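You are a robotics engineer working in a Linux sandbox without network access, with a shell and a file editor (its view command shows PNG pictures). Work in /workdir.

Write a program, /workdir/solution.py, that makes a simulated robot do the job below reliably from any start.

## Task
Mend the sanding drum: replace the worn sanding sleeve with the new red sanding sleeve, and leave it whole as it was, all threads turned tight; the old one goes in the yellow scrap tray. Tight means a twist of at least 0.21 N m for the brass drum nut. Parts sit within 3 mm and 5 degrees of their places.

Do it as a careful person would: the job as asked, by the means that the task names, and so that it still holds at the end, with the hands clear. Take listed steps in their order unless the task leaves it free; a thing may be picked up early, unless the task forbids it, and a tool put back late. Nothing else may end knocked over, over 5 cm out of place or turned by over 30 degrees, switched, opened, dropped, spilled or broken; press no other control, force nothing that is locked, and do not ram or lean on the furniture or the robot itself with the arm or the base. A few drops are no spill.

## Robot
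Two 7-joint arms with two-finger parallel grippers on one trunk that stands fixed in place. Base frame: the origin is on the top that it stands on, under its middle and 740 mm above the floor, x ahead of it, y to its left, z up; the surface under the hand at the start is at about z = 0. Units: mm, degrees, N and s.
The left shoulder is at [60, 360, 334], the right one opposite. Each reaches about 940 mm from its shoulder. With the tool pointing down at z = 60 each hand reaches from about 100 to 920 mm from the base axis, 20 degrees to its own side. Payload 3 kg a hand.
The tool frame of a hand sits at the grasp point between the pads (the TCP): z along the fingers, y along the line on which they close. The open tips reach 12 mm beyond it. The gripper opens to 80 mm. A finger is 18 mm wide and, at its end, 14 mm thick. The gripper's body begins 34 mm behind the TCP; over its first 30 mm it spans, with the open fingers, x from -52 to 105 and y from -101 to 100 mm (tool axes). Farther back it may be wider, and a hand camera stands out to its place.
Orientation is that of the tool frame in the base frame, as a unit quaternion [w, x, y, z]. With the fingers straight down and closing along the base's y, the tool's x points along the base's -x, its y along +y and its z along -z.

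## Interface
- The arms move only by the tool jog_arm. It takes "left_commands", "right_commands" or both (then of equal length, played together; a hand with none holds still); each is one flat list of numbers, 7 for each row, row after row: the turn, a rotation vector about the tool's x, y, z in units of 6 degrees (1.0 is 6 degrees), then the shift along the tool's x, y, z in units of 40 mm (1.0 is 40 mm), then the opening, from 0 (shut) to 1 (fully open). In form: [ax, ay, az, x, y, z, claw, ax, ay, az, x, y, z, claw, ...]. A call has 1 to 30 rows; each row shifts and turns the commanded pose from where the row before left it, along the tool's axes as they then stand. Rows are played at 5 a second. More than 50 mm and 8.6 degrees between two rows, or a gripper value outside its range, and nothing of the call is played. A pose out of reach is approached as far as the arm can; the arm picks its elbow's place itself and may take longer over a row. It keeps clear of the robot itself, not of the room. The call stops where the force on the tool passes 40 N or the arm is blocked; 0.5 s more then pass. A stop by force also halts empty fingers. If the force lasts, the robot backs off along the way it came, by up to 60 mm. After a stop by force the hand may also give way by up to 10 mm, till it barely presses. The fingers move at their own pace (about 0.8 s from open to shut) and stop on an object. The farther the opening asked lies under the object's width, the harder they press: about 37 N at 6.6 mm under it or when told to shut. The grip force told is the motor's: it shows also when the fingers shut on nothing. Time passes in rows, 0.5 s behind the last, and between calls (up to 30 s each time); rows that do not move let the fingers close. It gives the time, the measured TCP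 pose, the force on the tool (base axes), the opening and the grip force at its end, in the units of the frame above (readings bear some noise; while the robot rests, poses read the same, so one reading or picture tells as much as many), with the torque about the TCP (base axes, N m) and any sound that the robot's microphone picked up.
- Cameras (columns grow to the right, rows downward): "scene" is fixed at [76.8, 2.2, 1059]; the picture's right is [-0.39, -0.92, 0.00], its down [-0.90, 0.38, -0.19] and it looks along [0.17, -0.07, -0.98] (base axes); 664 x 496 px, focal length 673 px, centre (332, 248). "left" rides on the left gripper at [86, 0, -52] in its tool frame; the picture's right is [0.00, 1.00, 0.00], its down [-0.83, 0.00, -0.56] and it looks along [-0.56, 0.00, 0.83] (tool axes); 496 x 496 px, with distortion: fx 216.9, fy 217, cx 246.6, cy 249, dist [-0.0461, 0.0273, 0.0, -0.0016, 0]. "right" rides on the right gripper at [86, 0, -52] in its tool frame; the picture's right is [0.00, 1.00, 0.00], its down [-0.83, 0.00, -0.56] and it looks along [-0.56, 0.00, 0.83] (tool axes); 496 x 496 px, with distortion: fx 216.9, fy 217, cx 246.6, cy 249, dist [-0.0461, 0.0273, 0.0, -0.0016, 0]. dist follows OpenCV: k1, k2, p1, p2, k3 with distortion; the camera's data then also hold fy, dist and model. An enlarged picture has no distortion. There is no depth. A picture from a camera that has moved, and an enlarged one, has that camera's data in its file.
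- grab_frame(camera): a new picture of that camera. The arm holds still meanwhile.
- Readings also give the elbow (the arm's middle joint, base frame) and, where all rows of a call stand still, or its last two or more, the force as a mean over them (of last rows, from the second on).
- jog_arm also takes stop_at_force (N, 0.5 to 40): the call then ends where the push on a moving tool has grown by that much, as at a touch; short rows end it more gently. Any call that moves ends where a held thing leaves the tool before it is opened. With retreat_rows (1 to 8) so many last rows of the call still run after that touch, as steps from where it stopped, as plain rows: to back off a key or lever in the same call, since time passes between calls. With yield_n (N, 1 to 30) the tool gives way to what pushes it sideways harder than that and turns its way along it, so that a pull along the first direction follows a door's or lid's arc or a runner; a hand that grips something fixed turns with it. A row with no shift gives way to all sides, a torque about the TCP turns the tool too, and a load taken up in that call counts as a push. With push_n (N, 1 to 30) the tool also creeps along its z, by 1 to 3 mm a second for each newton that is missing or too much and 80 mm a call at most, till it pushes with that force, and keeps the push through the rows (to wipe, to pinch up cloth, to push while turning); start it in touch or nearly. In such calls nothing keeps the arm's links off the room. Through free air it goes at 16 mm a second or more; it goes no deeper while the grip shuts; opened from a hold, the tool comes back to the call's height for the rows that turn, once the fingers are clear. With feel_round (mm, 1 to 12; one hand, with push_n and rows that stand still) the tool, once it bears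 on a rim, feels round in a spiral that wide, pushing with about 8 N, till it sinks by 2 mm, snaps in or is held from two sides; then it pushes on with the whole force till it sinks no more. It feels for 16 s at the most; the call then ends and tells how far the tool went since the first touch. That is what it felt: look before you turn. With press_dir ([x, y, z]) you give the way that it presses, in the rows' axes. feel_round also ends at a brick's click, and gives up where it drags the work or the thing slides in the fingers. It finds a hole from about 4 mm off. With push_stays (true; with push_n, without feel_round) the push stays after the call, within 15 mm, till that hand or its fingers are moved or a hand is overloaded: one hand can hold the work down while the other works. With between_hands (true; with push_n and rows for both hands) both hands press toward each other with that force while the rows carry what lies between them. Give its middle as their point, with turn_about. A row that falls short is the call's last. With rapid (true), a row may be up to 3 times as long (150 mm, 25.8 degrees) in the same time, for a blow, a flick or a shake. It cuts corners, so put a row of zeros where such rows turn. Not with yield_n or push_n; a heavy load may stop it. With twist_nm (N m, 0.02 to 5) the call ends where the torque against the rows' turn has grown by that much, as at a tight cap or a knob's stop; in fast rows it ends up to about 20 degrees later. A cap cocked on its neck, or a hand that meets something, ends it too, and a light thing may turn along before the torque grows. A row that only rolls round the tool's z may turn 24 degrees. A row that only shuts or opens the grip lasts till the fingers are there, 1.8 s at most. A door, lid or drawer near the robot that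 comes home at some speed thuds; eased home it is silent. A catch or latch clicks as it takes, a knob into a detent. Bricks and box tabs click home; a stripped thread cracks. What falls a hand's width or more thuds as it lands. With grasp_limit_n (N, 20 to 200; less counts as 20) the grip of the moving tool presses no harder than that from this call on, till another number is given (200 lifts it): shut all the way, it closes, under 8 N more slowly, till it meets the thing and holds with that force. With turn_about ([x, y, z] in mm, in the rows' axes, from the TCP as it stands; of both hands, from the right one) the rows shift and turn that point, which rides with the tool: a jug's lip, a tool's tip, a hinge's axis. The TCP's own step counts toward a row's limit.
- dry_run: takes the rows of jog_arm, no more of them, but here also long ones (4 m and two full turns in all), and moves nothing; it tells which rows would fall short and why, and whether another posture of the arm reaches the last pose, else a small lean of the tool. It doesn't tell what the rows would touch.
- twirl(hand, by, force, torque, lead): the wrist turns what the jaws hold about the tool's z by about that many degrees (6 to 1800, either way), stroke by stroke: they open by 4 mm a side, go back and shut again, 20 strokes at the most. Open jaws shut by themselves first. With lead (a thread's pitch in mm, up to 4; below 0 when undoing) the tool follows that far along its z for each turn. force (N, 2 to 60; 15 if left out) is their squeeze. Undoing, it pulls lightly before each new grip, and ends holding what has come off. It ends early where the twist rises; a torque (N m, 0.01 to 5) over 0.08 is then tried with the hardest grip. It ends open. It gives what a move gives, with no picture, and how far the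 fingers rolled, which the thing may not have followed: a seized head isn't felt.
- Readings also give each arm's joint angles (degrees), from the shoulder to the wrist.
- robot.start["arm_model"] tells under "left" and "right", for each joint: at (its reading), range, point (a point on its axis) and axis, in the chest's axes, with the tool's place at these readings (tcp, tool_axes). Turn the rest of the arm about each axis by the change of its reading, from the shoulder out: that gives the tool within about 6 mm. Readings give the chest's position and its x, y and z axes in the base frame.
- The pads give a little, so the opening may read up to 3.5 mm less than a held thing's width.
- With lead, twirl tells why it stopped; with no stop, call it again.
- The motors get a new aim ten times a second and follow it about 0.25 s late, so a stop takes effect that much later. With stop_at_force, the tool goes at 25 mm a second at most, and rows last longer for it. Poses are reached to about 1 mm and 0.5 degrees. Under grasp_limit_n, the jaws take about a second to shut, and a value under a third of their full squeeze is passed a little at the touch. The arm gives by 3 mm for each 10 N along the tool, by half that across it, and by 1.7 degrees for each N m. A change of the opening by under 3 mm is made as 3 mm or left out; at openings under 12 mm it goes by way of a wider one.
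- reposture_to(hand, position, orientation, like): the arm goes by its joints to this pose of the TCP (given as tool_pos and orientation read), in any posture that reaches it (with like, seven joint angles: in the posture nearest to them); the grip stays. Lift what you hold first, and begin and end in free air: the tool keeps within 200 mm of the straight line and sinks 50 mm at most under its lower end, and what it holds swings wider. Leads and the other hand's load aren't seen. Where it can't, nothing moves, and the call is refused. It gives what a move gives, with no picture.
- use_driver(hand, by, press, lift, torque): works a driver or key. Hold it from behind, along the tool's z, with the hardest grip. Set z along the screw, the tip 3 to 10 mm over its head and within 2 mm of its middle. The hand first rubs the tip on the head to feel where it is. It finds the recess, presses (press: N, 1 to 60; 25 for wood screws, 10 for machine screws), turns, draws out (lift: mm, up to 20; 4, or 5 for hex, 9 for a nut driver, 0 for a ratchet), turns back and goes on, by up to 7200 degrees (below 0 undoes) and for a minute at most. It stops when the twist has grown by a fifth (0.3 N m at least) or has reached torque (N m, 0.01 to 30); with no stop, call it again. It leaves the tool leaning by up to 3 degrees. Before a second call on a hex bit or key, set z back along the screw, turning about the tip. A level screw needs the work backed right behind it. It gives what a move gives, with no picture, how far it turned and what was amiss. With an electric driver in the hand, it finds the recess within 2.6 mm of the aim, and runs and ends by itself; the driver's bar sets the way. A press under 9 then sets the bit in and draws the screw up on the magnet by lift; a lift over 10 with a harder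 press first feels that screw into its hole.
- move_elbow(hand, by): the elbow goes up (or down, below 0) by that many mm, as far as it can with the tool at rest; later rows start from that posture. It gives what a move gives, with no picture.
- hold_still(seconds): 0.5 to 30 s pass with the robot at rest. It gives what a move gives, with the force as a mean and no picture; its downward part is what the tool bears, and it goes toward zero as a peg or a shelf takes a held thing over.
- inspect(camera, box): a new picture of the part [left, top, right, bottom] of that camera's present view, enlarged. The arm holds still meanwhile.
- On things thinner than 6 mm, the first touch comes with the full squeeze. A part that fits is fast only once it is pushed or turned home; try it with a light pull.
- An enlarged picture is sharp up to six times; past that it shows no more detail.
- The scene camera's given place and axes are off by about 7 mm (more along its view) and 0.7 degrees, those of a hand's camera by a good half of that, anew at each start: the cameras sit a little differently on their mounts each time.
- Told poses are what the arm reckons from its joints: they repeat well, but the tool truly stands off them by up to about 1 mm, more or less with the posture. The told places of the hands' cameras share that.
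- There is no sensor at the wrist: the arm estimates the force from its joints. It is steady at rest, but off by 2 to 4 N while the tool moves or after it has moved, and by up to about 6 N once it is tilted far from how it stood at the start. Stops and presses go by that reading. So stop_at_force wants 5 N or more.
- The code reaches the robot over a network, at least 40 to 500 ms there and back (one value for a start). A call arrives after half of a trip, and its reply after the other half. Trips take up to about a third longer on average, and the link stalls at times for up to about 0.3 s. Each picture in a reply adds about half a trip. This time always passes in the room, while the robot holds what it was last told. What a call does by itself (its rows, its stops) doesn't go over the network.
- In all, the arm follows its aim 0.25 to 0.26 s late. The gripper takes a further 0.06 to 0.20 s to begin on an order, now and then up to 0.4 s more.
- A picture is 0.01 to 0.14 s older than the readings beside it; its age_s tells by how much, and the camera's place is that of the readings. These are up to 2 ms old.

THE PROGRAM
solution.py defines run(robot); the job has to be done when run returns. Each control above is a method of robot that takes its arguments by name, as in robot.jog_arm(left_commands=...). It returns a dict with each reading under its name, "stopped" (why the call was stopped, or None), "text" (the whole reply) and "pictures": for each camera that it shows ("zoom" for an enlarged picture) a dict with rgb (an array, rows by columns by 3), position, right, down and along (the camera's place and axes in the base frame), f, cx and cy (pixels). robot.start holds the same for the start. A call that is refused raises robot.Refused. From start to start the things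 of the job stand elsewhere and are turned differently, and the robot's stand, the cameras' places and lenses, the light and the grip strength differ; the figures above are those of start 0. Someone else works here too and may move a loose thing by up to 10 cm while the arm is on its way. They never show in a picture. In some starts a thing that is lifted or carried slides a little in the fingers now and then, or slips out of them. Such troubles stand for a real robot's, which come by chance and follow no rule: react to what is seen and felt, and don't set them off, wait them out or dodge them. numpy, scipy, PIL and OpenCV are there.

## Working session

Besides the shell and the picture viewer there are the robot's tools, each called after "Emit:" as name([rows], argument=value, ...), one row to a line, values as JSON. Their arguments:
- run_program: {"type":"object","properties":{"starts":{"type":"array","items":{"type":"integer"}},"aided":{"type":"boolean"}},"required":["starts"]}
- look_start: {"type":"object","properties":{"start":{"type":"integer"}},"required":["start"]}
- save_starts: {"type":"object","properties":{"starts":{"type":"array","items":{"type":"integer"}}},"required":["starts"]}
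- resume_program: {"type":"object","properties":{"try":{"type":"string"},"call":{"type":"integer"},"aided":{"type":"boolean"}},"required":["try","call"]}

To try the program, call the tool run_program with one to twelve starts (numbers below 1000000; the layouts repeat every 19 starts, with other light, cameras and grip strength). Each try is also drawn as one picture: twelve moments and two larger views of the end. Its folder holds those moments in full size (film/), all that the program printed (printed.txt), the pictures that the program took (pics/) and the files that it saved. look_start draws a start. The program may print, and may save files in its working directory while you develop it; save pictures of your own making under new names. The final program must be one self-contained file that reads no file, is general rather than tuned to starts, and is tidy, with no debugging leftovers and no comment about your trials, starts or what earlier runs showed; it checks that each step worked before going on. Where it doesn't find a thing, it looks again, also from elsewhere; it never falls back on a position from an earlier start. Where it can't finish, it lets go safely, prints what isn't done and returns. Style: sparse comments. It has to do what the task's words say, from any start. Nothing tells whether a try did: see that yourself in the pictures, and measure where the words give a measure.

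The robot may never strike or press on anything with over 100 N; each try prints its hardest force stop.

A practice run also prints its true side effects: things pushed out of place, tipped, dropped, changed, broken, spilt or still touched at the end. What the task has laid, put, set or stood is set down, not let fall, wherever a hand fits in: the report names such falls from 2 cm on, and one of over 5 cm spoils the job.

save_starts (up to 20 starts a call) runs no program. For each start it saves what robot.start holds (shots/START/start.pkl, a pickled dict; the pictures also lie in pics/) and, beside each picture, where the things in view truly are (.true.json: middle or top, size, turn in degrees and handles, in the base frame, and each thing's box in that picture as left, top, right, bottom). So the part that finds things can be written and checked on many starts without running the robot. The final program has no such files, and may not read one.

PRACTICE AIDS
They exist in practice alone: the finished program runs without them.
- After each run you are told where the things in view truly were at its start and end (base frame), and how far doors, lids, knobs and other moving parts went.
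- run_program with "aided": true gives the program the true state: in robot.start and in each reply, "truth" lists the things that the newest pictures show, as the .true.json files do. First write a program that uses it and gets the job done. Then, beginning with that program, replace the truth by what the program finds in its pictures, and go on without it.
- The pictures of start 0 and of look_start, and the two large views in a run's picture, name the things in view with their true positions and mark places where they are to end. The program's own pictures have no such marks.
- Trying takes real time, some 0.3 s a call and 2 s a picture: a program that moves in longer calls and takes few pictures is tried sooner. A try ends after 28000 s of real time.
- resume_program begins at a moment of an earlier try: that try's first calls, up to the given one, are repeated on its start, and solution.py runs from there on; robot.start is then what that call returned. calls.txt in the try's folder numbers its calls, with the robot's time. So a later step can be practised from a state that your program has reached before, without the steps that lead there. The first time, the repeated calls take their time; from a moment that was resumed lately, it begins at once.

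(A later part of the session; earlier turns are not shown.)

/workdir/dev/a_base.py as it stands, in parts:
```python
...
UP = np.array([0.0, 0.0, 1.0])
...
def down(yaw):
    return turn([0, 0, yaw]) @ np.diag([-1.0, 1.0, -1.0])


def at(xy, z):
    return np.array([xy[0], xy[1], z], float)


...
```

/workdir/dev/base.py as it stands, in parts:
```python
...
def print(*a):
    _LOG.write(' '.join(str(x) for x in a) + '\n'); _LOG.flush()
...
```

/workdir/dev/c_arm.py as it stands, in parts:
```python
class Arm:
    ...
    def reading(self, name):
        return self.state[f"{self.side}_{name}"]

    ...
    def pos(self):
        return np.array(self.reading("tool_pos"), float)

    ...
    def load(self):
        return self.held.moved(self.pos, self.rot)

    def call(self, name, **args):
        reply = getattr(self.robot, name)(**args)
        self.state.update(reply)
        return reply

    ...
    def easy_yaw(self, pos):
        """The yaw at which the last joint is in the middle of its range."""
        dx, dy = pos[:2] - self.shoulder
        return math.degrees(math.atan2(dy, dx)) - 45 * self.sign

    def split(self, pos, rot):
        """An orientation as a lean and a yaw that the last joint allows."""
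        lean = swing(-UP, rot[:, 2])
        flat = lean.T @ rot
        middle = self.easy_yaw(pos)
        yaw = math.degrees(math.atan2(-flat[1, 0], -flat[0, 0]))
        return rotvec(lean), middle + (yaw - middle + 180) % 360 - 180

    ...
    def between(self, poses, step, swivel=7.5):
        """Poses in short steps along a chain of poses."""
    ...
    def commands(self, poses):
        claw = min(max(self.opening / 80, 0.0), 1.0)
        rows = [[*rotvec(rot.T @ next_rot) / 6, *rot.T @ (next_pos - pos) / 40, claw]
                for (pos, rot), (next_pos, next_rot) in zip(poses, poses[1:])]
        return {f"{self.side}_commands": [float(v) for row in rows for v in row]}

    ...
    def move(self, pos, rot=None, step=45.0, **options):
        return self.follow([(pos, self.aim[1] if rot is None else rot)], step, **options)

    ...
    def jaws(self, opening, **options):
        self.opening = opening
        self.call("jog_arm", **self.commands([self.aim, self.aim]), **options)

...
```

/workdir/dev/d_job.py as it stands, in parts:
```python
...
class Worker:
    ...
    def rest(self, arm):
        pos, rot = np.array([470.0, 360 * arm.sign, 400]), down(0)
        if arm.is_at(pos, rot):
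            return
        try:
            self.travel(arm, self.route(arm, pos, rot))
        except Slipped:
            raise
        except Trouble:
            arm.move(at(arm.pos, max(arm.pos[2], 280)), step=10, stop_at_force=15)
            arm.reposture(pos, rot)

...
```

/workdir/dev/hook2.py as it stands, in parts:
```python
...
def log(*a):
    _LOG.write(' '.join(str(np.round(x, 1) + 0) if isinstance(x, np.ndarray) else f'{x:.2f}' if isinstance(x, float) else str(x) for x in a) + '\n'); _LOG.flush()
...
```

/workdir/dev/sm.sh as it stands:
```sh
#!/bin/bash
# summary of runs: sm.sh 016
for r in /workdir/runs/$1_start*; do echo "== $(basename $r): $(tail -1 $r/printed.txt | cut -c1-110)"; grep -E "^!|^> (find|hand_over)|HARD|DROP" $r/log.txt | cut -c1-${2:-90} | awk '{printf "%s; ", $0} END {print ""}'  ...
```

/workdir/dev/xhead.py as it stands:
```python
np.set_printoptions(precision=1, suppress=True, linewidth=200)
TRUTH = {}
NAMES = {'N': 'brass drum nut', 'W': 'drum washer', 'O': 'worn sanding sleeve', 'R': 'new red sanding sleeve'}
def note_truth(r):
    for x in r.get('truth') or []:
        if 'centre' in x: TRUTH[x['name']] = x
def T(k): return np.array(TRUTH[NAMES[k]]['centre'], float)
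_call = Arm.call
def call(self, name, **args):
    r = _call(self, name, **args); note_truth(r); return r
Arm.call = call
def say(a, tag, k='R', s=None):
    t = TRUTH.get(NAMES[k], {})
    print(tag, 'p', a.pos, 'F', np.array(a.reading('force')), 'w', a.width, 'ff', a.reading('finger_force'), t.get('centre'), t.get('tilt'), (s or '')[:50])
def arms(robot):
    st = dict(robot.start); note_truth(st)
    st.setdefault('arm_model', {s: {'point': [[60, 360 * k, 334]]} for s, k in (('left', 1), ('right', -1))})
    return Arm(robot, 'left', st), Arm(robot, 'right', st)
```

Emit:
run_program(starts=[0,7,20,21,22,23,24,25,30,32,34,36], aided=true)

```text
start 0: the program ran to its end; ended at 710 s after 199 calls; force stops 0; side effects: none; picture: runs/016_start0/film.png
truly, at the start (base frame, mm): sanding drum middle [319.0, -49.0, 77.0], turned -74.0 degrees; new red sanding sleeve middle [198.0, -227.0, 37.0], turned 91.0 degrees; drum washer middle [316.0, -39.0, 117.0], turned -74.0 degrees; brass drum nut middle [316.0, -39.0, 131.0], turned -74.0 degrees; worn sanding sleeve middle [316.0, -39.0, 85.0], turned -74.0 degrees; yellow scrap tray top [310.0, 205.0, 16.0], turned -90.0 degrees; sanding drum leaflet middle [581.0, 60.0, 133.0], turned -83.0 degrees; blue sanding sleeve middle [350.0, -270.0, 37.0], turned -90.0 degrees; yellow scrap tray middle [310.0, 205.0, 27.0], turned -90.0 degrees
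truly, at the end (base frame, mm): sanding drum middle [318.0, -50.0, 77.0], turned -74.0 degrees; new red sanding sleeve middle [316.0, -40.0, 85.0], turned 90.0 degrees; drum washer middle [316.0, -40.0, 117.0], turned 67.0 degrees; brass drum nut middle [315.0, -39.0, 131.0], turned -85.0 degrees; worn sanding sleeve middle [309.0, 205.0, 41.0], turned -23.0 degrees; yellow scrap tray top [310.0, 205.0, 16.0], turned -90.0 degrees; blue sanding sleeve middle [350.0, -270.0, 37.0], turned -90.0 degrees; yellow scrap tray middle [310.0, 205.0, 27.0], turned -90.0 degrees
The drum has its red sleeve, the nut is tight and the worn sleeve is in the tray.

start 7: the program ran to its end; ended at 724 s after 462 calls; force stops 0; side effects: none; picture: runs/016_start7/film.png
truly, at the start (base frame, mm): sanding drum middle [286.0, -111.0, 77.0], turned -74.0 degrees; new red sanding sleeve middle [151.0, -250.0, 37.0], turned -101.0 degrees; drum washer middle [283.0, -100.0, 117.0], turned -74.0 degrees; brass drum nut middle [283.0, -100.0, 131.0], turned -74.0 degrees; worn sanding sleeve middle [283.0, -100.0, 85.0], turned -74.0 degrees; blue sanding sleeve middle [300.0, -320.0, 37.0], turned -90.0 degrees; sanding drum leaflet middle [538.0, -144.0, 133.0], turned -94.0 degrees
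truly, at the end (base frame, mm): sanding drum middle [286.0, -110.0, 77.0], turned -74.0 degrees; new red sanding sleeve middle [283.0, -100.0, 85.0], turned -102.0 degrees; drum washer middle [283.0, -100.0, 117.0], turned 1.0 degrees; brass drum nut middle [283.0, -100.0, 131.0], turned 108.0 degrees; worn sanding sleeve middle [260.0, 156.0, 41.0], turned -19.0 degrees; yellow scrap tray top [260.0, 155.0, 16.0], turned -90.0 degrees; sanding drum leaflet middle [538.0, -144.0, 133.0], turned -94.0 degrees; blue sanding sleeve middle [300.0, -320.0, 37.0], turned -90.0 degrees
The drum has its red sleeve, the nut is tight and the worn sleeve is in the tray.

start 20: the program ran to its end; ended at 974 s after 226 calls; force stops 0; side effects: none; picture: runs/016_start20/film.png
truly, at the start (base frame, mm): sanding drum middle [302.0, -120.0, 77.0], turned -94.0 degrees; new red sanding sleeve middle [175.0, 22.0, 37.0], turned 28.0 degrees; drum washer middle [303.0, -109.0, 117.0], turned -94.0 degrees; brass drum nut middle [303.0, -109.0, 131.0], turned -94.0 degrees; worn sanding sleeve middle [303.0, -109.0, 85.0], turned -94.0 degrees; yellow scrap tray top [260.0, 205.0, 16.0], turned -90.0 degrees; sanding drum leaflet middle [530.0, 71.0, 133.0], turned -97.0 degrees; blue sanding sleeve middle [300.0, -270.0, 37.0], turned -90.0 degrees; yellow scrap tray middle [260.0, 205.0, 27.0], turned -90.0 degrees
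truly, at the end (base frame, mm): sanding drum middle [300.0, -117.0, 77.0], turned -96.0 degrees; new red sanding sleeve middle [301.0, -106.0, 85.0], turned 30.0 degrees; drum washer middle [302.0, -106.0, 117.0], turned -126.0 degrees; brass drum nut middle [301.0, -107.0, 131.0], turned -4.0 degrees; worn sanding sleeve middle [259.0, 207.0, 41.0], turned -44.0 degrees; yellow scrap tray top [260.0, 205.0, 16.0], turned -90.0 degrees; blue sanding sleeve middle [300.0, -270.0, 37.0], turned -90.0 degrees; sanding drum leaflet middle [530.0, 71.0, 133.0], turned -97.0 degrees
The drum has its red sleeve, the nut is tight and the worn sleeve is in the tray.

start 21: the program ran to its end; ended at 796 s after 282 calls; force stops 0; side effects: none; picture: runs/016_start21/film.png
truly, at the start (base frame, mm): sanding drum middle [332.0, -27.0, 77.0], turned -104.0 degrees; new red sanding sleeve middle [175.0, -179.0, 33.0], turned 118.0 degrees; drum washer middle [335.0, -17.0, 117.0], turned -104.0 degrees; brass drum nut middle [335.0, -17.0, 131.0], turned -104.0 degrees; worn sanding sleeve middle [335.0, -17.0, 85.0], turned -104.0 degrees; yellow scrap tray top [310.0, 205.0, 16.0], turned -90.0 degrees; sanding drum leaflet middle [580.0, -5.0, 133.0], turned -99.0 degrees; blue sanding sleeve middle [350.0, -270.0, 37.0], turned -90.0 degrees
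truly, at the end (base frame, mm): sanding drum middle [331.0, -28.0, 77.0], turned -103.0 degrees; new red sanding sleeve middle [334.0, -18.0, 85.0], turned 118.0 degrees; drum washer middle [333.0, -17.0, 117.0], turned -15.0 degrees; brass drum nut middle [334.0, -18.0, 131.0], turned 174.0 degrees; worn sanding sleeve middle [310.0, 205.0, 41.0], turned -52.0 degrees; yellow scrap tray top [310.0, 205.0, 16.0], turned -90.0 degrees; blue sanding sleeve middle [350.0, -270.0, 37.0], turned -90.0 degrees; yellow scrap tray middle [310.0, 205.0, 27.0], turned -90.0 degrees
The drum has its red sleeve, the nut is tight and the worn sleeve is in the tray.

start 22: the program ran to its end; ended at 663 s after 205 calls; force stops 0; side effects: none; picture: runs/016_start22/film.png
truly, at the start (base frame, mm): sanding drum middle [320.0, -63.0, 77.0], turned -63.0 degrees; new red sanding sleeve middle [176.0, -122.0, 33.0], turned -118.0 degrees; drum washer middle [315.0, -54.0, 117.0], turned -63.0 degrees; brass drum nut middle [315.0, -54.0, 131.0], turned -63.0 degrees; worn sanding sleeve middle [315.0, -54.0, 85.0], turned -63.0 degrees; yellow scrap tray top [310.0, 205.0, 16.0], turned -90.0 degrees; sanding drum leaflet middle [566.0, 36.0, 133.0], turned -95.0 degrees; yellow scrap tray middle [310.0, 205.0, 27.0], turned -90.0 degrees; blue sanding sleeve middle [350.0, -270.0, 37.0], turned -90.0 degrees; sanding drum board middle [310.0, -20.0, 6.0], turned -90.0 degrees
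truly, at the end (base frame, mm): sanding drum middle [319.0, -63.0, 77.0], turned -63.0 degrees; new red sanding sleeve middle [314.0, -53.0, 85.0], turned -121.0 degrees; drum washer middle [314.0, -53.0, 117.0], turned -34.0 degrees; brass drum nut middle [314.0, -53.0, 131.0], turned 154.0 degrees; worn sanding sleeve middle [312.0, 206.0, 41.0], turned -12.0 degrees; yellow scrap tray top [310.0, 205.0, 16.0], turned -90.0 degrees; blue sanding sleeve middle [350.0, -270.0, 37.0], turned -90.0 degrees; yellow scrap tray middle [310.0, 205.0, 27.0], turned -90.0 degrees
The drum has its red sleeve, the nut is tight and the worn sleeve is in the tray.

start 23: the program ran to its end; ended at 1014 s after 265 calls; force stops 0; side effects: none; picture: runs/016_start23/film.png
truly, at the start (base frame, mm): sanding drum middle [339.0, 1.0, 77.0], turned -105.0 degrees; new red sanding sleeve middle [289.0, -176.0, 37.0], turned 132.0 degrees; drum washer middle [342.0, 12.0, 117.0], turned -105.0 degrees; brass drum nut middle [342.0, 12.0, 131.0], turned -105.0 degrees; worn sanding sleeve middle [342.0, 12.0, 85.0], turned -105.0 degrees; yellow scrap tray top [310.0, 205.0, 16.0], turned -90.0 degrees; sanding drum leaflet middle [567.0, 119.0, 133.0], turned -86.0 degrees; yellow scrap tray middle [310.0, 205.0, 27.0], turned -90.0 degrees
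truly, at the end (base frame, mm): sanding drum middle [338.0, 0.0, 77.0], turned -106.0 degrees; new red sanding sleeve middle [341.0, 11.0, 85.0], turned 130.0 degrees; drum washer middle [342.0, 10.0, 117.0], turned 46.0 degrees; brass drum nut middle [341.0, 11.0, 131.0], turned 2.0 degrees; worn sanding sleeve middle [311.0, 206.0, 41.0], turned -73.0 degrees; yellow scrap tray top [310.0, 205.0, 16.0], turned -90.0 degrees; blue sanding sleeve middle [350.0, -270.0, 37.0], turned -90.0 degrees; sanding drum leaflet middle [567.0, 119.0, 133.0], turned -86.0 degrees; yellow scrap tray middle [310.0, 205.0, 27.0], turned -90.0 degrees
The drum has its red sleeve, the nut is tight and the worn sleeve is in the tray.

start 24: the program ran to its end; ended at 381 s after 219 calls; force stops 0; side effects: drum nut is still touched; picture: runs/016_start24/film.png
truly, at the start (base frame, mm): sanding drum middle [272.0, 34.0, 77.0], turned -87.0 degrees; new red sanding sleeve middle [273.0, -181.0, 37.0], turned -56.0 degrees; drum washer middle [271.0, 45.0, 117.0], turned -87.0 degrees; brass drum nut middle [271.0, 45.0, 131.0], turned -87.0 degrees; worn sanding sleeve middle [271.0, 45.0, 85.0], turned -87.0 degrees; yellow scrap tray top [310.0, 205.0, 16.0], turned -90.0 degrees; sanding drum leaflet middle [563.0, -17.0, 133.0], turned -88.0 degrees; yellow scrap tray middle [310.0, 205.0, 27.0], turned -90.0 degrees
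truly, at the end (base frame, mm): sanding drum middle [272.0, 34.0, 77.0], turned -87.0 degrees; new red sanding sleeve middle [273.0, -181.0, 37.0], turned -56.0 degrees; drum washer middle [271.0, 45.0, 117.0], turned -87.0 degrees; brass drum nut middle [469.0, 360.0, 396.0], turned -165.0 degrees; worn sanding sleeve middle [271.0, 45.0, 85.0], turned -87.0 degrees; yellow scrap tray top [310.0, 205.0, 16.0], turned -90.0 degrees; blue sanding sleeve middle [350.0, -270.0, 37.0], turned -90.0 degrees; yellow scrap tray middle [310.0, 205.0, 27.0], turned -90.0 degrees
Stopped: there is no room to set the nut down. Not done: take the nut off, take the washer off, put the worn sleeve in the tray, fit the red sleeve, fit the washer, fit and tighten the nut.

start 25: the program ran to its end; ended at 291 s after 223 calls; force stops 0; side effects: drum nut is still touched; picture: runs/016_start25/film.png
truly, at the start (base frame, mm): sanding drum middle [236.0, 44.0, 77.0], turned -114.0 degrees; new red sanding sleeve middle [236.0, -129.0, 37.0], turned 110.0 degrees; drum washer middle [241.0, 54.0, 117.0], turned -114.0 degrees; brass drum nut middle [241.0, 54.0, 131.0], turned -114.0 degrees; worn sanding sleeve middle [241.0, 54.0, 85.0], turned -114.0 degrees; yellow scrap tray top [260.0, 255.0, 16.0], turned -90.0 degrees; sanding drum leaflet middle [533.0, 109.0, 133.0], turned -85.0 degrees; yellow scrap tray middle [260.0, 255.0, 27.0], turned -90.0 degrees
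truly, at the end (base frame, mm): sanding drum middle [237.0, 44.0, 77.0], turned -114.0 degrees; new red sanding sleeve middle [236.0, -129.0, 37.0], turned 110.0 degrees; drum washer middle [241.0, 54.0, 117.0], turned -114.0 degrees; brass drum nut middle [470.0, 360.0, 395.0], turned -15.0 degrees; yellow scrap tray top [260.0, 255.0, 16.0], turned -90.0 degrees; sanding drum leaflet middle [533.0, 109.0, 133.0], turned -85.0 degrees; blue sanding sleeve middle [300.0, -220.0, 37.0], turned -90.0 degrees; yellow scrap tray middle [260.0, 255.0, 27.0], turned -90.0 degrees
Stopped: there is no room to set the nut down. Not done: take the nut off, take the washer off, put the worn sleeve in the tray, fit the red sleeve, fit the washer, fit and tighten the nut.

start 30: the program ran to its end; ended at 699 s after 242 calls; force stops 0; side effects: none; picture: runs/016_start30/film.png
truly, at the start (base frame, mm): sanding drum middle [337.0, 69.0, 77.0], turned -86.0 degrees; new red sanding sleeve middle [296.0, -76.0, 37.0], turned -180.0 degrees; drum washer middle [337.0, 80.0, 117.0], turned -86.0 degrees; brass drum nut middle [337.0, 80.0, 131.0], turned -86.0 degrees; worn sanding sleeve middle [337.0, 80.0, 85.0], turned -86.0 degrees; yellow scrap tray top [310.0, 255.0, 16.0], turned -90.0 degrees; sanding drum leaflet middle [588.0, 73.0, 133.0], turned -98.0 degrees; yellow scrap tray middle [310.0, 255.0, 27.0], turned -90.0 degrees
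truly, at the end (base frame, mm): sanding drum middle [335.0, 68.0, 77.0], turned -87.0 degrees; new red sanding sleeve middle [334.0, 79.0, 85.0], turned 173.0 degrees; drum washer middle [335.0, 79.0, 117.0], turned 46.0 degrees; brass drum nut middle [334.0, 79.0, 131.0], turned -179.0 degrees; worn sanding sleeve middle [310.0, 256.0, 41.0], turned -49.0 degrees; yellow scrap tray top [310.0, 255.0, 16.0], turned -90.0 degrees; blue sanding sleeve middle [350.0, -220.0, 37.0], turned -90.0 degrees; yellow scrap tray middle [310.0, 255.0, 27.0], turned -90.0 degrees; sanding drum leaflet middle [588.0, 73.0, 133.0], turned -98.0 degrees
The drum has its red sleeve, the nut is tight and the worn sleeve is in the tray.

start 32: the program ran to its end; ended at 808 s after 232 calls; force stops 0; side effects: none; picture: runs/016_start32/film.png
truly, at the start (base frame, mm): sanding drum middle [253.0, -46.0, 77.0], turned -77.0 degrees; new red sanding sleeve middle [187.0, -237.0, 37.0], turned -29.0 degrees; drum washer middle [251.0, -35.0, 117.0], turned -77.0 degrees; brass drum nut middle [251.0, -35.0, 131.0], turned -77.0 degrees; worn sanding sleeve middle [251.0, -35.0, 85.0], turned -77.0 degrees; sanding drum leaflet middle [535.0, -123.0, 133.0], turned -84.0 degrees; blue sanding sleeve middle [311.0, -265.0, 37.0], turned -88.0 degrees
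truly, at the end (base frame, mm): sanding drum middle [253.0, -45.0, 77.0], turned -78.0 degrees; new red sanding sleeve middle [250.0, -34.0, 85.0], turned -25.0 degrees; drum washer middle [250.0, -34.0, 117.0], turned 157.0 degrees; brass drum nut middle [251.0, -34.0, 131.0], turned -15.0 degrees; worn sanding sleeve middle [258.0, 210.0, 41.0], turned -42.0 degrees; yellow scrap tray top [258.0, 209.0, 16.0], turned -88.0 degrees; sanding drum leaflet middle [535.0, -123.0, 133.0], turned -84.0 degrees; blue sanding sleeve middle [311.0, -265.0, 37.0], turned -88.0 degrees
The drum has its red sleeve, the nut is tight and the worn sleeve is in the tray.

start 34: the program ran to its end; ended at 662 s after 234 calls; force stops 0; side effects: none; picture: runs/016_start34/film.png
truly, at the start (base frame, mm): sanding drum middle [336.0, -43.0, 77.0], turned -91.0 degrees; new red sanding sleeve middle [225.0, -126.0, 37.0], turned -121.0 degrees; drum washer middle [336.0, -32.0, 117.0], turned -91.0 degrees; brass drum nut middle [336.0, -32.0, 131.0], turned -91.0 degrees; worn sanding sleeve middle [336.0, -32.0, 85.0], turned -91.0 degrees; yellow scrap tray top [308.0, 176.0, 16.0], turned -89.0 degrees; sanding drum leaflet middle [590.0, -114.0, 133.0], turned -91.0 degrees; blue sanding sleeve middle [359.0, -298.0, 37.0], turned -89.0 degrees
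truly, at the end (base frame, mm): sanding drum middle [334.0, -42.0, 77.0], turned -92.0 degrees; new red sanding sleeve middle [334.0, -31.0, 85.0], turned -124.0 degrees; drum washer middle [335.0, -31.0, 117.0], turned -17.0 degrees; brass drum nut middle [335.0, -31.0, 131.0], turned -143.0 degrees; worn sanding sleeve middle [308.0, 175.0, 41.0], turned -45.0 degrees; yellow scrap tray top [308.0, 176.0, 16.0], turned -89.0 degrees; blue sanding sleeve middle [359.0, -298.0, 37.0], turned -89.0 degrees; sanding drum leaflet middle [590.0, -114.0, 133.0], turned -91.0 degrees
The drum has its red sleeve, the nut is tight and the worn sleeve is in the tray.

start 36: the program ran to its end; ended at 722 s after 442 calls; force stops 0; side effects: none; picture: runs/016_start36/film.png
truly, at the start (base frame, mm): sanding drum middle [326.0, -40.0, 77.0], turned -69.0 degrees; new red sanding sleeve middle [177.0, -243.0, 34.0], turned -20.0 degrees; drum washer middle [322.0, -29.0, 117.0], turned -69.0 degrees; brass drum nut middle [322.0, -29.0, 131.0], turned -69.0 degrees; worn sanding sleeve middle [322.0, -29.0, 85.0], turned -69.0 degrees; yellow scrap tray top [310.0, 205.0, 16.0], turned -90.0 degrees; blue sanding sleeve middle [350.0, -270.0, 37.0], turned -90.0 degrees; sanding drum leaflet middle [565.0, -60.0, 133.0], turned -87.0 degrees; sanding drum board middle [310.0, -20.0, 6.0], turned -90.0 degrees
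truly, at the end (base frame, mm): sanding drum middle [325.0, -39.0, 77.0], turned -70.0 degrees; new red sanding sleeve middle [321.0, -28.0, 85.0], turned -25.0 degrees; drum washer middle [322.0, -29.0, 117.0], turned -42.0 degrees; brass drum nut middle [321.0, -29.0, 131.0], turned 4.0 degrees; worn sanding sleeve middle [310.0, 206.0, 41.0], turned -17.0 degrees; yellow scrap tray top [310.0, 205.0, 16.0], turned -90.0 degrees; blue sanding sleeve middle [350.0, -270.0, 37.0], turned -90.0 degrees; yellow scrap tray middle [310.0, 205.0, 27.0], turned -90.0 degrees; sanding drum leaflet middle [565.0, -60.0, 133.0], turned -87.0 degrees
The drum has its red sleeve, the nut is tight and the worn sleeve is in the tray.
```

```bash
cd /workdir; dev/sm.sh 016; cat > dev/lg.sh <<'EOF'
#!/bin/bash
# lg.sh run pattern lines keep(part letter)
k=${4:-N}
awk -v p="$2" '$0 ~ p {f=1} f' /workdir/runs/$1/log.txt | head -${3:-30} | python3 -c "
import sys,re
for l in sys.stdin:
    l=re.sub(r' [%s]\[[-0-9,]*\]t\d+' % ''.join(c for c in 'NWOR' if c not in '$k'), '', l.rstrip())
    print(re.sub(r' +', ' ', l).replace('[ ','[').replace('jog_a ','').replace('stop_at_f','s').replace('stopped in row','row')[:150])"
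EOF
dev/lg.sh 016_start24 "> lift" 45
```

```text
== 016_start0: The drum has its red sleeve, the nut is tight and the worn sleeve is in the tray.

== 016_start20: The drum has its red sleeve, the nut is tight and the worn sleeve is in the tray.

== 016_start21: The drum has its red sleeve, the nut is tight and the worn sleeve is in the tray.

== 016_start22: The drum has its red sleeve, the nut is tight and the worn sleeve is in the tray.

== 016_start23: The drum has its red sleeve, the nut is tight and the worn sleeve is in the tray.
! look_at_tray Slipped the worn sleeve slipped out of the fingers; > find worn sleeve; 
== 016_start24: Stopped: there is no room to set the nut down. Not done: take the nut off, take the washer off, put the worn s
! set_down Trouble there is no room to set the nut down; ! set_down Trouble there is no room to set the nut down; 
== 016_start25: Stopped: there is no room to set the nut down. Not done: take the nut off, take the washer off, put the worn s
! set_down Trouble there is no room to set the nut down; ! set_down Trouble there is no room to set the nut down; 
== 016_start30: The drum has its red sleeve, the nut is tight and the worn sleeve is in the tray.
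> find red sleeve; 
== 016_start32: The drum has its red sleeve, the nut is tight and the worn sleeve is in the tray.
! line_up Slipped the washer slipped out of the fingers; > find washer; 
== 016_start34: The drum has its red sleeve, the nut is tight and the worn sleeve is in the tray.

== 016_start36: The drum has its red sleeve, the nut is tight and the worn sleeve is in the tray.

== 016_start7: The drum has its red sleeve, the nut is tight and the worn sleeve is in the tray.
> find washer; 
> lift left n 31 dry 14
 @157 l twirl by=-1080 force=20 torque=1.0 lead=-1.25 p [271.5 44.7 139.7] F [2.6 1. 1.6] w 44.80 ff 0.00 N[271,45,134]t0 fingers rolled: -870.0
 @159 l grasp_lim=200 p [271.5 44.7 139.6] F [2.7 0.9 1.8] w 28.60 ff 36.70 N[271,45,134]t0
 @160 l s=8 p [271.5 44.7 139.6] F [2.6 0.9 1.7] w 28.60 ff 37.10 N[271,45,134]t0 row 3 (left hand): the force on the tool changed by as much as was a
 @162 l p [271.5 44.7 139.6] F [2.7 0.9 1.6] w 28.60 ff 37.40 N[271,45,134]t0
 @236 l twirl by=-1080 force=20 torque=1.0 lead=-1.25 p [271.2 44.5 142.3] F [2. -0.3 0.1] w 44.80 ff 0.00 N[271,45,138]t0 fingers rolled: -900.0
 @237 l grasp_lim=200 p [271.2 44.5 142.3] F [2. -0.4 0.1] w 28.60 ff 36.90 N[271,45,138]t0
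 @239 l s=8 p [271.2 44.5 142.3] F [2.1 -0.5 0.1] w 28.60 ff 37.30 N[271,45,138]t0 row 3 (left hand): the force on the tool changed by as much as was 
 @240 l p [271.2 44.5 142.3] F [2.1 -0.7 0.2] w 28.60 ff 37.30 N[271,45,138]t0
 @272 l twirl by=-1080 force=20 torque=1.0 lead=-1.25 p [271.3 44.6 148. ] F [1.2 0.1 1. ] w 28.90 ff 18.80 N[271,45,144]t0 fingers rolled: -400.0|sto
 @273 l grasp_lim=200 p [271.1 44.7 148.5] F [0.6 -0.5 0.9] w 28.60 ff 36.20 N[271,45,144]t0
 @275 l s=8 p [271.3 44.7 154.5] F [1. -1.8 -0.1] w 28.60 ff 36.70 N[271,45,150]t0
 @277 l s=20 p [271.4 44.8 179.7] F [1.6 1. -0.2] w 28.60 ff 36.60 N[271,45,176]t0
> set_down left n 43 dry 14
 S 14 check_grip nut share 0.99 top [271.4 44.6 184.4] tilt 0.20 err [0.4 -0.4 0.9] truetilt 0
! set_down Trouble there is no room to set the nut down
> set_down left n 44 dry 92
 S 15 check_grip nut share 0.99 top [271.4 44.6 184.4] tilt 0.20 err [0.4 -0.3 0.9] truetilt 0
! set_down Trouble there is no room to set the nut down
 @377 l s=15 p [271.2 45.1 280.2] F [0.9 -0.8 0.4] w 28.60 ff 36.90 N[271,45,276]t0
 @381 l repos position=[470.0, 360.0, 400.0] orientati=[0.0, 0.0, 1.0, 0.0] p [469.8 359.8 399.7] F [0.6 0.2 -0.6] w 28.60 ff 36.40 N[469,360,396]t0
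LAND [4.3 3.9 3.5] x0.1mm; cpu 17.20 pics 16
```

```bash
cd /workdir; grep -E " 27[0-9]\.[0-9] s" runs/016_start24/calls.txt | head -8; dev/lg.sh 016_start24 "> transfer nut" 5;  dev/lg.sh 016_start25 "> transfer nut" 5
cat > dev/e12.py <<'EOF'
def run(robot):
    L, R = arms(robot)
    a = L
    print(a.pos, a.split(a.pos, a.rot), a.easy_yaw(a.pos), a.reading('joint angles'))
    for name, poses in (('up', [(a.pos + 15 * UP, a.rot)]), ('up2', [(a.pos + 60 * UP, a.rot)]), ('x', [(a.pos + [60, 0, 0], a.rot)]), ('rest', [(np.array([470., 360, 400]), down(0))])):
        r = robot.dry_run(**a.commands(a.between([a.aim, *poses], 110, 28)))
        print(name, r['text'][:500])
EOF
cat dev/a_base.py dev/b_vision.py dev/c_arm.py dev/xhead.py dev/e12.py > solution.py
```

```text
54 271.8 s twirl
55 273.0 s jog_arm
56 274.9 s jog_arm
57 276.9 s jog_arm
58 277.6 s inspect
> transfer nut n 26 dry 13
> plan_grasp nut n 26 dry 13
 PLAN left lean/yaw [0. 0. 0.] -105.00 axis [0. 0. -1.] depth 3.50 open 51.20 route 3
 @84 l p [271.8 44. 182.2] F [1. -0.7 1.7] w 51.00 ff 0.00 N[271,45,131]t0
 S 13 look_at_drum drum share 0.85 top [271.4 44.4 141. ] tilt 0.00
> transfer nut n 26 dry 13
> plan_grasp nut n 26 dry 13
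 PLAN left lean/yaw [0. 0. 0.] -105.00 axis [0. 0. -1.] depth 3.50 open 51.20 route 3
 @61 l p [241.1 54. 182.3] F [1.6 -0.3 -0.9] w 51.00 ff 0.00 N[241,54,131]t0
 S 13 look_at_drum drum share 0.87 top [240.9 54.4 141. ] tilt 0.00
```

Emit:
resume_program(try="016_start24", call=57)

```text
start 24: the program ran to its end; ended at 280 s after 4 calls; force stops 0; side effects: drum nut is still touched; picture: runs/017_start24/film.png
truly, at the start (base frame, mm): sanding drum middle [272.0, 34.0, 77.0], turned -87.0 degrees; new red sanding sleeve middle [273.0, -181.0, 37.0], turned -56.0 degrees; drum washer middle [271.0, 45.0, 117.0], turned -87.0 degrees; brass drum nut middle [271.0, 45.0, 131.0], turned -87.0 degrees; worn sanding sleeve middle [271.0, 45.0, 85.0], turned -87.0 degrees; yellow scrap tray top [310.0, 205.0, 16.0], turned -90.0 degrees; sanding drum leaflet middle [563.0, -17.0, 133.0], turned -88.0 degrees; yellow scrap tray middle [310.0, 205.0, 27.0], turned -90.0 degrees
truly, at the end (base frame, mm): sanding drum middle [272.0, 34.0, 77.0], turned -87.0 degrees; new red sanding sleeve middle [273.0, -181.0, 37.0], turned -56.0 degrees; yellow scrap tray top [310.0, 205.0, 16.0], turned -90.0 degrees; sanding drum board middle [310.0, -20.0, 6.0], turned -90.0 degrees; yellow scrap tray middle [310.0, 205.0, 27.0], turned -90.0 degrees; sanding drum leaflet middle [563.0, -17.0, 133.0], turned -88.0 degrees; blue sanding sleeve middle [350.0, -270.0, 37.0], turned -90.0 degrees
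[271.3  44.9 179.9] (array([0.3, 0.4, 0. ]), -274.94391187734504) -101.15495486806074 [-8.2, -31.0, 70.2, 156.1, 43.6, 45.0, 109.9]
up every row is in reach
up2 every row is in reach
x left hand would fall short: row 2, 3, 4, 5, 6, 7, 8 (row 2: the arm would meet the robot's body; short by 5.0 mm and 28.0 degrees; another posture of the arm reaches the last pose)
rest left hand would fall short: row 2, 3, 4, 5, 6, 7, 8 (row 2: the arm would meet the robot's body; short by 32.0 mm and 20.0 degrees; another posture of the arm reaches the last pose)
```

```bash
cd /workdir; python3 -c "
import pickle
d=pickle.load(open('shots/0/start.pkl','rb'))
for s in ('left','right'): print(s, d['arm_model'][s]['range'], d['arm_model'][s]['at'], d['arm_model'][s]['axis'][-1])
"; grep -h "twirl" runs/016_start*/log.txt | sed -e 's/.*torque=/torque=/' -e 's/ F .*R\[[^ ]*//' | awk '{$3="";$4="";$5="";$6="";$7="";print}' | grep -o -E "(torque=[0-9.]+|stopped.*)" | paste -sd' ' | sed 's/stopped: the twist at the wrist rose to the torque asked for/TIGHT\n/g; s/stopped: it has come off its thread and is still held/OFF/g; s/torque=//g'; grep -h "rose to" runs/016_start*/log.txt | grep -o "fingers rolled: [0-9.]*" | paste -sd' '
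```

```text
left [[-164.0, 164.0], [-99.0, 99.0], [-164.0, 164.0], [6.0, 174.0], [-164.0, 164.0], [-33.0, 179.0], [-209.0, 119.0]] [11.76, -0.84, 6.31, 119.86, 0.09, 60.91, 17.99] [-0.0011, 0.0001, 1.0]
right [[-164.0, 164.0], [-99.0, 99.0], [-164.0, 164.0], [6.0, 174.0], [-164.0, 164.0], [-33.0, 179.0], [-209.0, 119.0]] [6.84, -21.84, 6.72, 134.05, 2.69, 67.77, 12.08] [-0.0015, -0.0005, -1.0]
1.0 1.0 1.0 OFF 0.4 0.4 0.4 0.4 TIGHT
 1.0 1.0 1.0 OFF 0.4 0.4 0.4 0.4 0.4 0.35 0.35 0.35 0.35 TIGHT
 1.0 1.0 1.0 OFF 0.4 0.4 0.4 0.4 TIGHT
 1.0 1.0 1.0 OFF 0.4 0.4 0.4 0.4 TIGHT
 1.0 1.0 1.0 OFF 0.4 0.4 0.4 0.4 0.4 0.35 0.35 TIGHT
 1.0 1.0 1.0 OFF 1.0 1.0 1.0 OFF 1.0 1.0 1.0 OFF 0.4 0.4 0.4 0.4 TIGHT
 1.0 1.0 1.0 OFF 0.4 0.4 0.4 0.4 0.4 TIGHT
 1.0 1.0 1.0 OFF 0.4 0.4 0.4 0.4 TIGHT
 1.0 1.0 1.0 OFF 0.4 0.4 0.4 0.4 0.4 TIGHT
 1.0 1.0 1.0 1.0 OFF 0.4 0.4 0.4 0.4 TIGHT

fingers rolled: 268.0 fingers rolled: 220.0 fingers rolled: 494.0 fingers rolled: 320.0 fingers rolled: 655.0 fingers rolled: 271.0 fingers rolled: 231.0 fingers rolled: 260.0 fingers rolled: 327.0 fingers rolled: 425.0
```

```bash
cd /workdir; dev/lg.sh 016_start20 "> tighten" 26; dev/lg.sh 016_start23 "> tighten" 26;  dev/lg.sh 016_start32 "> tighten" 10
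```

```text
> tighten left n 148 dry 53
 @450 l p [303.6 -108. 181.5] F [2.4 -0.3 0.9] w 50.60 ff 0.10 N[303,-109,139]t0
 @452 l s=8 p [303.6 -108.2 144.9] F [1.7 -0.2 0.7] w 50.60 ff 0.10 N[303,-109,139]t0
 @497 l twirl by=720 force=20 torque=0.4 lead=1.25 p [303.7 -107.9 142.7] F [2.3 -0.7 -1.4] w 45.50 ff 0.10 N[303,-108,136]t0 fingers rolled: 720.0
 @552 l twirl by=720 force=20 torque=0.4 lead=1.25 p [303.5 -108.2 140.3] F [1.5 -0.1 -0.4] w 45.70 ff 0.10 N[303,-108,134]t0 fingers rolled: 720.0
 @604 l twirl by=720 force=20 torque=0.4 lead=1.25 p [303.6 -107.9 136.8] F [1.5 -0.7 0.3] w 44.80 ff 0.10 N[303,-108,132]t0 fingers rolled: 720.0
 @671 l twirl by=720 force=20 torque=0.4 lead=1.25 p [303.2 -108.3 139.8] F [2.8 0.6 -0.5] w 44.60 ff 0.20 N[303,-108,131]t0 fingers rolled: 687.0
 @731 l twirl by=720 force=20 torque=0.4 lead=1.25 p [303.5 -107.8 141.4] F [1.9 -0.5 1.1] w 45.00 ff 0.10 N[303,-108,131]t0 fingers rolled: 720.0
 @732 l p [303.4 -107.8 141.4] F [2. -0.6 1.1] w 50.00 ff 0.20 N[303,-108,131]t0
 @734 l p [302.9 -107. 186.3] F [1.5 -2.6 -0.5] w 50.00 ff 0.10 N[303,-108,131]t0
 @739 l p [303.3 -106.8 184.5] F [1. -0.5 0.3] w 50.00 ff 0.10 N[303,-108,131]t0
 S 51 look nut share 0.96 top [303.1 -107.3 140.9] tilt 0.40 err [0.1 0.7 1.4] truetilt 0
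 @740 l p [303. -107.5 173.2] F [2.2 0.4 0.4] w 50.00 ff 0.00 N[303,-108,131]t0
 @743 l s=8 p [303.2 -107.3 137.3] F [1.5 -0.7 0.3] w 50.00 ff 0.00 N[303,-108,131]t0
 @793 l twirl by=720 force=20 torque=0.35 lead=1.25 p [303. -105. 141.6] F [0.9 -0.2 -0.3] w 44.80 ff 0.00 N[302,-107,131]t0 fingers rolled: 720.0
 @863 l twirl by=720 force=20 torque=0.35 lead=1.25 p [302.4 -106. 144.1] F [1.3 -0.4 0.4] w 44.80 ff 0.00 N[302,-107,131]t0 fingers rolled: 720.0
 @924 l twirl by=720 force=20 torque=0.35 lead=1.25 p [302.3 -104.8 146.8] F [1.3 -1.4 -0.3] w 44.60 ff 0.00 N[302,-107,131]t0 fingers rolled: 720.0
 @964 l twirl by=720 force=20 torque=0.35 lead=1.25 p [302.3 -106.1 147.8] F [-0.4 -1.1 -0.7] w 44.80 ff 0.10 N[301,-107,131]t0 fingers rolled: 220.0|
 @966 l p [302.3 -106.1 147.8] F [-0.5 -1.2 -0.6] w 49.90 ff 0.20 N[301,-107,131]t0
 @967 l p [302.6 -104.6 193.1] F [2.1 -0.2 -0.7] w 49.90 ff 0.00 N[301,-107,131]t0
 @969 l p [302.9 -105.6 185. ] F [3.4 -0.9 -0.2] w 49.90 ff 0.10 N[301,-107,131]t0
 S 52 look nut share 0.95 top [302.1 -106.4 140.3] tilt 0.90 err [1.2 0.6 0.8] truetilt 0
 @974 l p [470.5 360.6 400. ] F [1.9 -1.6 -0.4] w 49.90 ff 0.10 N[301,-107,131]t0
LAND [5. 4.3 4.9] x0.1mm; cpu 26.65 pics 53
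> tighten right n 196 dry 46
 @577 r p [342. 10.4 180.9] F [0. -1.4 1.9] w 50.70 ff 0.00 N[342,12,139]t0
 @580 r s=8 p [342. 10.8 144.9] F [0.5 0. 2.6] w 50.70 ff 0.10 N[342,12,139]t0
 @632 r twirl by=720 force=20 torque=0.4 lead=1.25 p [342.2 11.3 141.4] F [0.4 -1. 1.3] w 44.80 ff 0.10 N[342,12,136]t0 fingers rolled: 720.0
 @684 r twirl by=720 force=20 torque=0.4 lead=1.25 p [342. 11.6 139.6] F [0.4 -0.8 -0.1] w 44.80 ff 0.00 N[342,12,134]t0 fingers rolled: 720.0
 @739 r twirl by=720 force=20 torque=0.4 lead=1.25 p [342. 11.5 136.7] F [0.9 -1.1 0. ] w 44.80 ff 0.00 N[342,12,131]t0 fingers rolled: 720.0
 @802 r twirl by=720 force=20 torque=0.4 lead=1.25 p [342.2 11.6 135.2] F [0. -1.3 -0.3] w 44.80 ff 0.00 N[342,12,131]t0 fingers rolled: 720.0
 @864 r twirl by=720 force=20 torque=0.4 lead=1.25 p [341.8 11.3 135.1] F [0.2 -0.7 -0.8] w 45.90 ff 0.00 N[342,11,131]t0 fingers rolled: 720.0
 @865 r p [341.8 11.3 135.1] F [0.2 -0.7 -0.8] w 49.60 ff 0.20 N[342,11,131]t0
 @866 r p [343.3 11.5 179.2] F [0.5 -0.9 -1.8] w 49.60 ff 0.10 N[342,11,131]t0
 @868 r p [342.3 10.7 184.5] F [0.2 -1.4 -2. ] w 49.60 ff 0.10 N[342,11,131]t0
 S 71 look nut share 0.96 top [341.8 10.5 140.8] tilt 0.40 err [-0.2 -0.5 1.3] truetilt 0
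 @870 r p [341.8 10.6 173.2] F [0.1 0. 0.7] w 49.60 ff 0.10 N[342,11,131]t0
 @873 r s=8 p [341.5 10.5 137.5] F [0.5 -1.7 2.8] w 49.60 ff 0.10 N[342,11,131]t0
 @948 r twirl by=720 force=20 torque=0.35 lead=1.25 p [341.3 10.8 137.1] F [0.9 -0.8 -0.5] w 46.20 ff 0.00 N[342,11,131]t0 fingers rolled: 476.0
 @1004 r twirl by=720 force=20 torque=0.35 lead=1.25 p [341. 11.7 136.1] F [-0.3 -1.4 0.6] w 45.90 ff 0.10 N[341,11,131]t0 fingers rolled: 655.0|stopp
 @1005 r p [341. 11.7 136.1] F [-0.2 -1.4 0.6] w 49.60 ff 0.10 N[341,11,131]t0
 @1007 r p [340.7 11.6 181.4] F [-0.1 -1. -1.5] w 49.60 ff 0.00 N[341,11,131]t0
 @1009 r p [341.4 11.7 184.9] F [0. 0. -0.2] w 49.60 ff 0.10 N[341,11,131]t0
 S 72 look nut share 0.94 top [341.6 10.3 140.5] tilt 0.90 err [0.5 -0.6 1. ] truetilt 0
 @1014 r p [470.3 -361.2 400.5] F [-0.6 -0.5 -0.4] w 49.60 ff 0.10 N[341,11,131]t0
LAND [4.4 4.4 5.8] x0.1mm; cpu 38.00 pics 73
> tighten right n 176 dry 42
 @542 r p [251.3 -35.3 180.4] F [1.9 -0.6 0.1] w 50.70 ff 0.00 N[251,-34,139]t0
 @544 r s=8 p [250.9 -34.7 144.3] F [0. -0.7 0.4] w 50.70 ff 0.00 N[251,-34,139]t0
 @599 r twirl by=720 force=20 torque=0.4 lead=1.25 p [250.6 -33.9 141.1] F [0.3 0.2 -0.5] w 44.90 ff 0.10 N[251,-35,136]t0 fingers rolled: 720.0
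 @652 r twirl by=720 force=20 torque=0.4 lead=1.25 p [250.8 -34.3 138.4] F [0.7 -0.1 -0.6] w 44.90 ff 0.10 N[251,-35,134]t0 fingers rolled: 720.0
 @704 r twirl by=720 force=20 torque=0.4 lead=1.25 p [251. -34.7 135.8] F [0.5 0.4 0.5] w 44.90 ff 0.00 N[251,-34,131]t0 fingers rolled: 720.0
 @767 r twirl by=720 force=20 torque=0.4 lead=1.25 p [250.7 -34.4 134.2] F [0.5 0.2 -1. ] w 45.40 ff 0.00 N[251,-34,131]t0 fingers rolled: 720.0
 @797 r twirl by=720 force=20 torque=0.4 lead=1.25 p [250.7 -33.6 134.3] F [0.4 0.6 -0.6] w 45.80 ff 0.00 N[251,-34,131]t0 fingers rolled: 231.0|stopp
 @798 r p [250.7 -33.6 134.3] F [0.5 0.6 -0.5] w 49.80 ff 0.10 N[251,-34,131]t0
 @800 r p [251.2 -33.5 179.6] F [1.2 0. 0.5] w 49.80 ff 0.00 N[251,-34,131]t0
```

```bash
cd /workdir; cat dev/e8.py | tail -25; grep -E "twirl" runs/016_start20/calls.txt | paste -sd' ';  grep -E "twirl" runs/016_start23/calls.txt | paste -sd' '; tail -30 runs/009_start0/printed.txt | cut -c1-170
```

```text
def run(robot):
    st = dict(robot.start); st.setdefault('arm_model', {'left': {'point': [[60, 360, 0]]}, 'right': {'point': [[60, -360, 0]]}})
    A = Arm(robot, 'left', st); A.opening = 45
    A.call('grab_frame', camera='left')
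    def rep(t): log('#', t, 'yaw', A.split(A.pos, A.rot)[1], 'q7', A.reading('joint angles')[6], 'Mz', A.reading('moment')[2], 'ff', A.reading('finger_force'), 'nut', TRUTH['brass drum nut']['yaw'], TRUTH['brass drum nut']['foot_top_z'], [l for l in A.state['text'].split('\n') if 'sound' in l or 'stopped' in l or 'heard' in l])
    rep('start')
    for rnd, n in enumerate((3, 5, 8, 14)):
        A.jaws(0, grasp_limit_n=200); rep('shut')
        for i in range(n):
            A.roll(1.5); rep('roll')
        A.call('hold_still', seconds=0.5); rep('hold')
        A.jaws(40); rep('open')
46 136.5 s twirl 50 213.5 s twirl 54 262.0 s twirl 204 497.1 s twirl 205 551.5 s twirl 206 603.5 s twirl 207 670.6 s twirl 208 730.9 s twirl 216 792.7 s twirl 217 863.3 s twirl 218 923.9 s twirl 219 964.2 s twirl
46 145.1 s twirl 50 224.4 s twirl 54 274.1 s twirl 245 632.0 s twirl 246 684.5 s twirl 247 739.0 s twirl 248 802.5 s twirl 249 863.5 s twirl 257 948.1 s twirl 258 1004.0 s twirl
```

```bash
cd /workdir; cat > dev/e13.py <<'EOF'
def run(robot):
    L, R = arms(robot)
    a = L if L.pos[2] < 200 else R
    def rep(t):
        a.call('inspect', camera=a.side, box=[0, 0, 496, 496])
        n = TRUTH[NAMES['N']]
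        print(t, 'yaw', round(a.split(a.pos, a.rot)[1], 1), 'q7', a.reading('joint angles')[6], 'M', a.reading('moment'), 'w', a.width, 'ff', a.squeeze, 'z', a.pos[2], 'nut', n['yaw'], n['centre'][2], 'drum', TRUTH['sanding drum']['yaw'])
    def roll(deg, n=1, **o):
        r = a.call('jog_arm', **{a.side + '_commands': [0, 0, deg / 6 / n, 0, 0, 0, a.opening / 80] * n}, **o)
        a.aim = a.pos, a.rot
        return r['stopped']
    rep('start')
    for i in range(3):
        r = a.call('twirl', hand=a.side, by=540, force=20, torque=0.08, lead=1.25); a.aim = a.pos, a.rot; a.opening = a.width
        print([l for l in r['text'].split('\n') if not l.startswith(('left', 'right', 'chest'))]); rep('twirl')
        if 'stopped' in r['text']: break
    a.jaws(46)
    a.move(at(a.pos, 136), down(a.easy_yaw(a.pos) + 90))
    rep('open'); a.jaws(0, grasp_limit_n=200); rep('shut')
    for i in range(14):
        roll(5, 2); rep('roll')
    a.jaws(46); rep('open'); a.jaws(0); rep('shut')
    for tw in (0.2, 0.3, 0.4):
        s = roll(40, 20, twist_nm=tw); rep(f'twist {tw} {s}')
        a.jaws(46); a.jaws(0); rep('regrip')
EOF
cat dev/a_base.py dev/b_vision.py dev/c_arm.py dev/xhead.py dev/e13.py > solution.py
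```

```text
(no output)
```

Emit:
resume_program(try="016_start20", call=206, aided=true)

```text
start 20: the program ran to its end; ended at 670 s after 55 calls; force stops 0; side effects: drum nut is still touched; picture: runs/018_start20/film.png
truly, at the start (base frame, mm): sanding drum middle [302.0, -120.0, 77.0], turned -94.0 degrees; new red sanding sleeve middle [175.0, 22.0, 37.0], turned 28.0 degrees; drum washer middle [303.0, -109.0, 117.0], turned -94.0 degrees; brass drum nut middle [303.0, -109.0, 131.0], turned -94.0 degrees; worn sanding sleeve middle [303.0, -109.0, 85.0], turned -94.0 degrees; yellow scrap tray top [260.0, 205.0, 16.0], turned -90.0 degrees; sanding drum leaflet middle [530.0, 71.0, 133.0], turned -97.0 degrees; blue sanding sleeve middle [300.0, -270.0, 37.0], turned -90.0 degrees; yellow scrap tray middle [260.0, 205.0, 27.0], turned -90.0 degrees
truly, at the end (base frame, mm): sanding drum middle [302.0, -119.0, 77.0], turned -94.0 degrees; new red sanding sleeve middle [303.0, -108.0, 85.0], turned 32.0 degrees; drum washer middle [303.0, -108.0, 117.0], turned -124.0 degrees; brass drum nut middle [303.0, -108.0, 131.0], turned -1.0 degrees; worn sanding sleeve middle [259.0, 207.0, 41.0], turned -44.0 degrees; yellow scrap tray top [260.0, 205.0, 16.0], turned -90.0 degrees; sanding drum board middle [260.0, -20.0, 6.0], turned -90.0 degrees; blue sanding sleeve middle [300.0, -270.0, 37.0], turned -90.0 degrees; sanding drum leaflet middle [530.0, 71.0, 133.0], turned -97.0 degrees; yellow scrap tray middle [260.0, 205.0, 27.0], turned -90.0 degrees

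shut yaw -17.6 q7 52.6 M [-0.11, 0.02, 0.34] w 29.3 ff 41.4 z 135.9 nut 17.0 131.0 drum -94.0
roll yaw -22.4 q7 48.0 M [0.24, 0.16, 0.37] w 29.3 ff 42.5 z 135.9 nut 13.0 131.0 drum -94.0
roll yaw -27.8 q7 43.0 M [0.27, 0.23, 0.3] w 29.0 ff 42.3 z 135.9 nut 13.0 131.0 drum -94.0
roll yaw -32.3 q7 38.7 M [0.13, 0.24, 0.52] w 28.6 ff 41.8 z 135.9 nut 12.0 131.0 drum -94.0
roll yaw -36.8 q7 34.4 M [0.25, 0.32, 0.52] w 28.6 ff 42.4 z 135.9 nut 8.0 131.0 drum -94.0
roll yaw -41.7 q7 29.9 M [0.24, 0.25, 0.56] w 28.6 ff 42.1 z 135.9 nut 4.0 131.0 drum -94.0
roll yaw -46.7 q7 25.2 M [-0.01, 0.21, 0.71] w 28.6 ff 41.8 z 135.9 nut 0.0 131.0 drum -94.0
roll yaw -51.8 q7 20.4 M [0.07, 0.25, 0.66] w 29.2 ff 42.1 z 135.9 nut 0.0 131.0 drum -94.0
roll yaw -57.0 q7 15.5 M [0.05, 0.04, 0.33] w 29.3 ff 42.0 z 135.9 nut 0.0 131.0 drum -94.0
roll yaw -62.0 q7 10.8 M [0.0, 0.08, 0.38] w 29.3 ff 41.5 z 135.9 nut 0.0 131.0 drum -94.0
roll yaw -67.3 q7 5.9 M [0.08, 0.04, 0.38] w 29.2 ff 41.8 z 135.9 nut -1.0 131.0 drum -94.0
roll yaw -72.8 q7 0.9 M [-0.02, 0.37, 0.25] w 28.8 ff 41.7 z 135.9 nut 0.0 131.0 drum -94.0
roll yaw -76.6 q7 -2.8 M [-0.16, 0.33, 0.7] w 28.6 ff 41.9 z 135.9 nut -1.0 131.0 drum -94.0
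roll yaw -82.0 q7 -7.7 M [-0.19, 0.18, 0.63] w 29.2 ff 42.0 z 135.9 nut -1.0 131.0 drum -94.0
roll yaw -87.0 q7 -12.4 M [-0.08, 0.05, 0.47] w 29.3 ff 41.4 z 135.9 nut -1.0 131.0 drum -94.0
open yaw -87.6 q7 -13.0 M [-0.11, 0.16, 0.16] w 46.3 ff 0.0 z 135.9 nut -1.0 131.0 drum -94.0
shut yaw -87.6 q7 -12.9 M [0.01, 0.26, 0.12] w 29.3 ff 41.5 z 135.7 nut -1.0 131.0 drum -94.0
twist 0.2 stopped in row 3 (left hand): the torque grew by the amount asked; the commanded pose is now the measured one yaw -91.3 q7 -16.2 M [0.1, 0.24, -0.03] w 29.3 ff 42.2 z 135.7 nut -1.0 131.0 drum -94.0
regrip yaw -91.1 q7 -16.1 M [0.08, 0.15, 0.37] w 29.3 ff 41.7 z 135.6 nut -1.0 131.0 drum -94.0
twist 0.3 stopped in row 10 (left hand): the torque grew by the amount asked; the commanded pose is now the measured one yaw -107.2 q7 -30.9 M [0.1, 0.15, -0.04] w 28.6 ff 42.4 z 135.6 nut -1.0 131.0 drum -94.0
regrip yaw -106.7 q7 -30.3 M [0.12, 0.14, 0.26] w 28.6 ff 42.2 z 135.6 nut -1.0 131.0 drum -94.0
twist 0.4 stopped in row 3 (left hand): the torque grew by the amount asked; the commanded pose is now the measured one yaw -107.5 q7 -31.1 M [0.35, 0.21, -0.01] w 28.6 ff 41.9 z 135.6 nut -1.0 131.0 drum -94.0
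regrip yaw -107.4 q7 -31.0 M [0.21, 0.03, 0.16] w 28.6 ff 41.8 z 135.7 nut -1.0 131.0 drum -94.0
```

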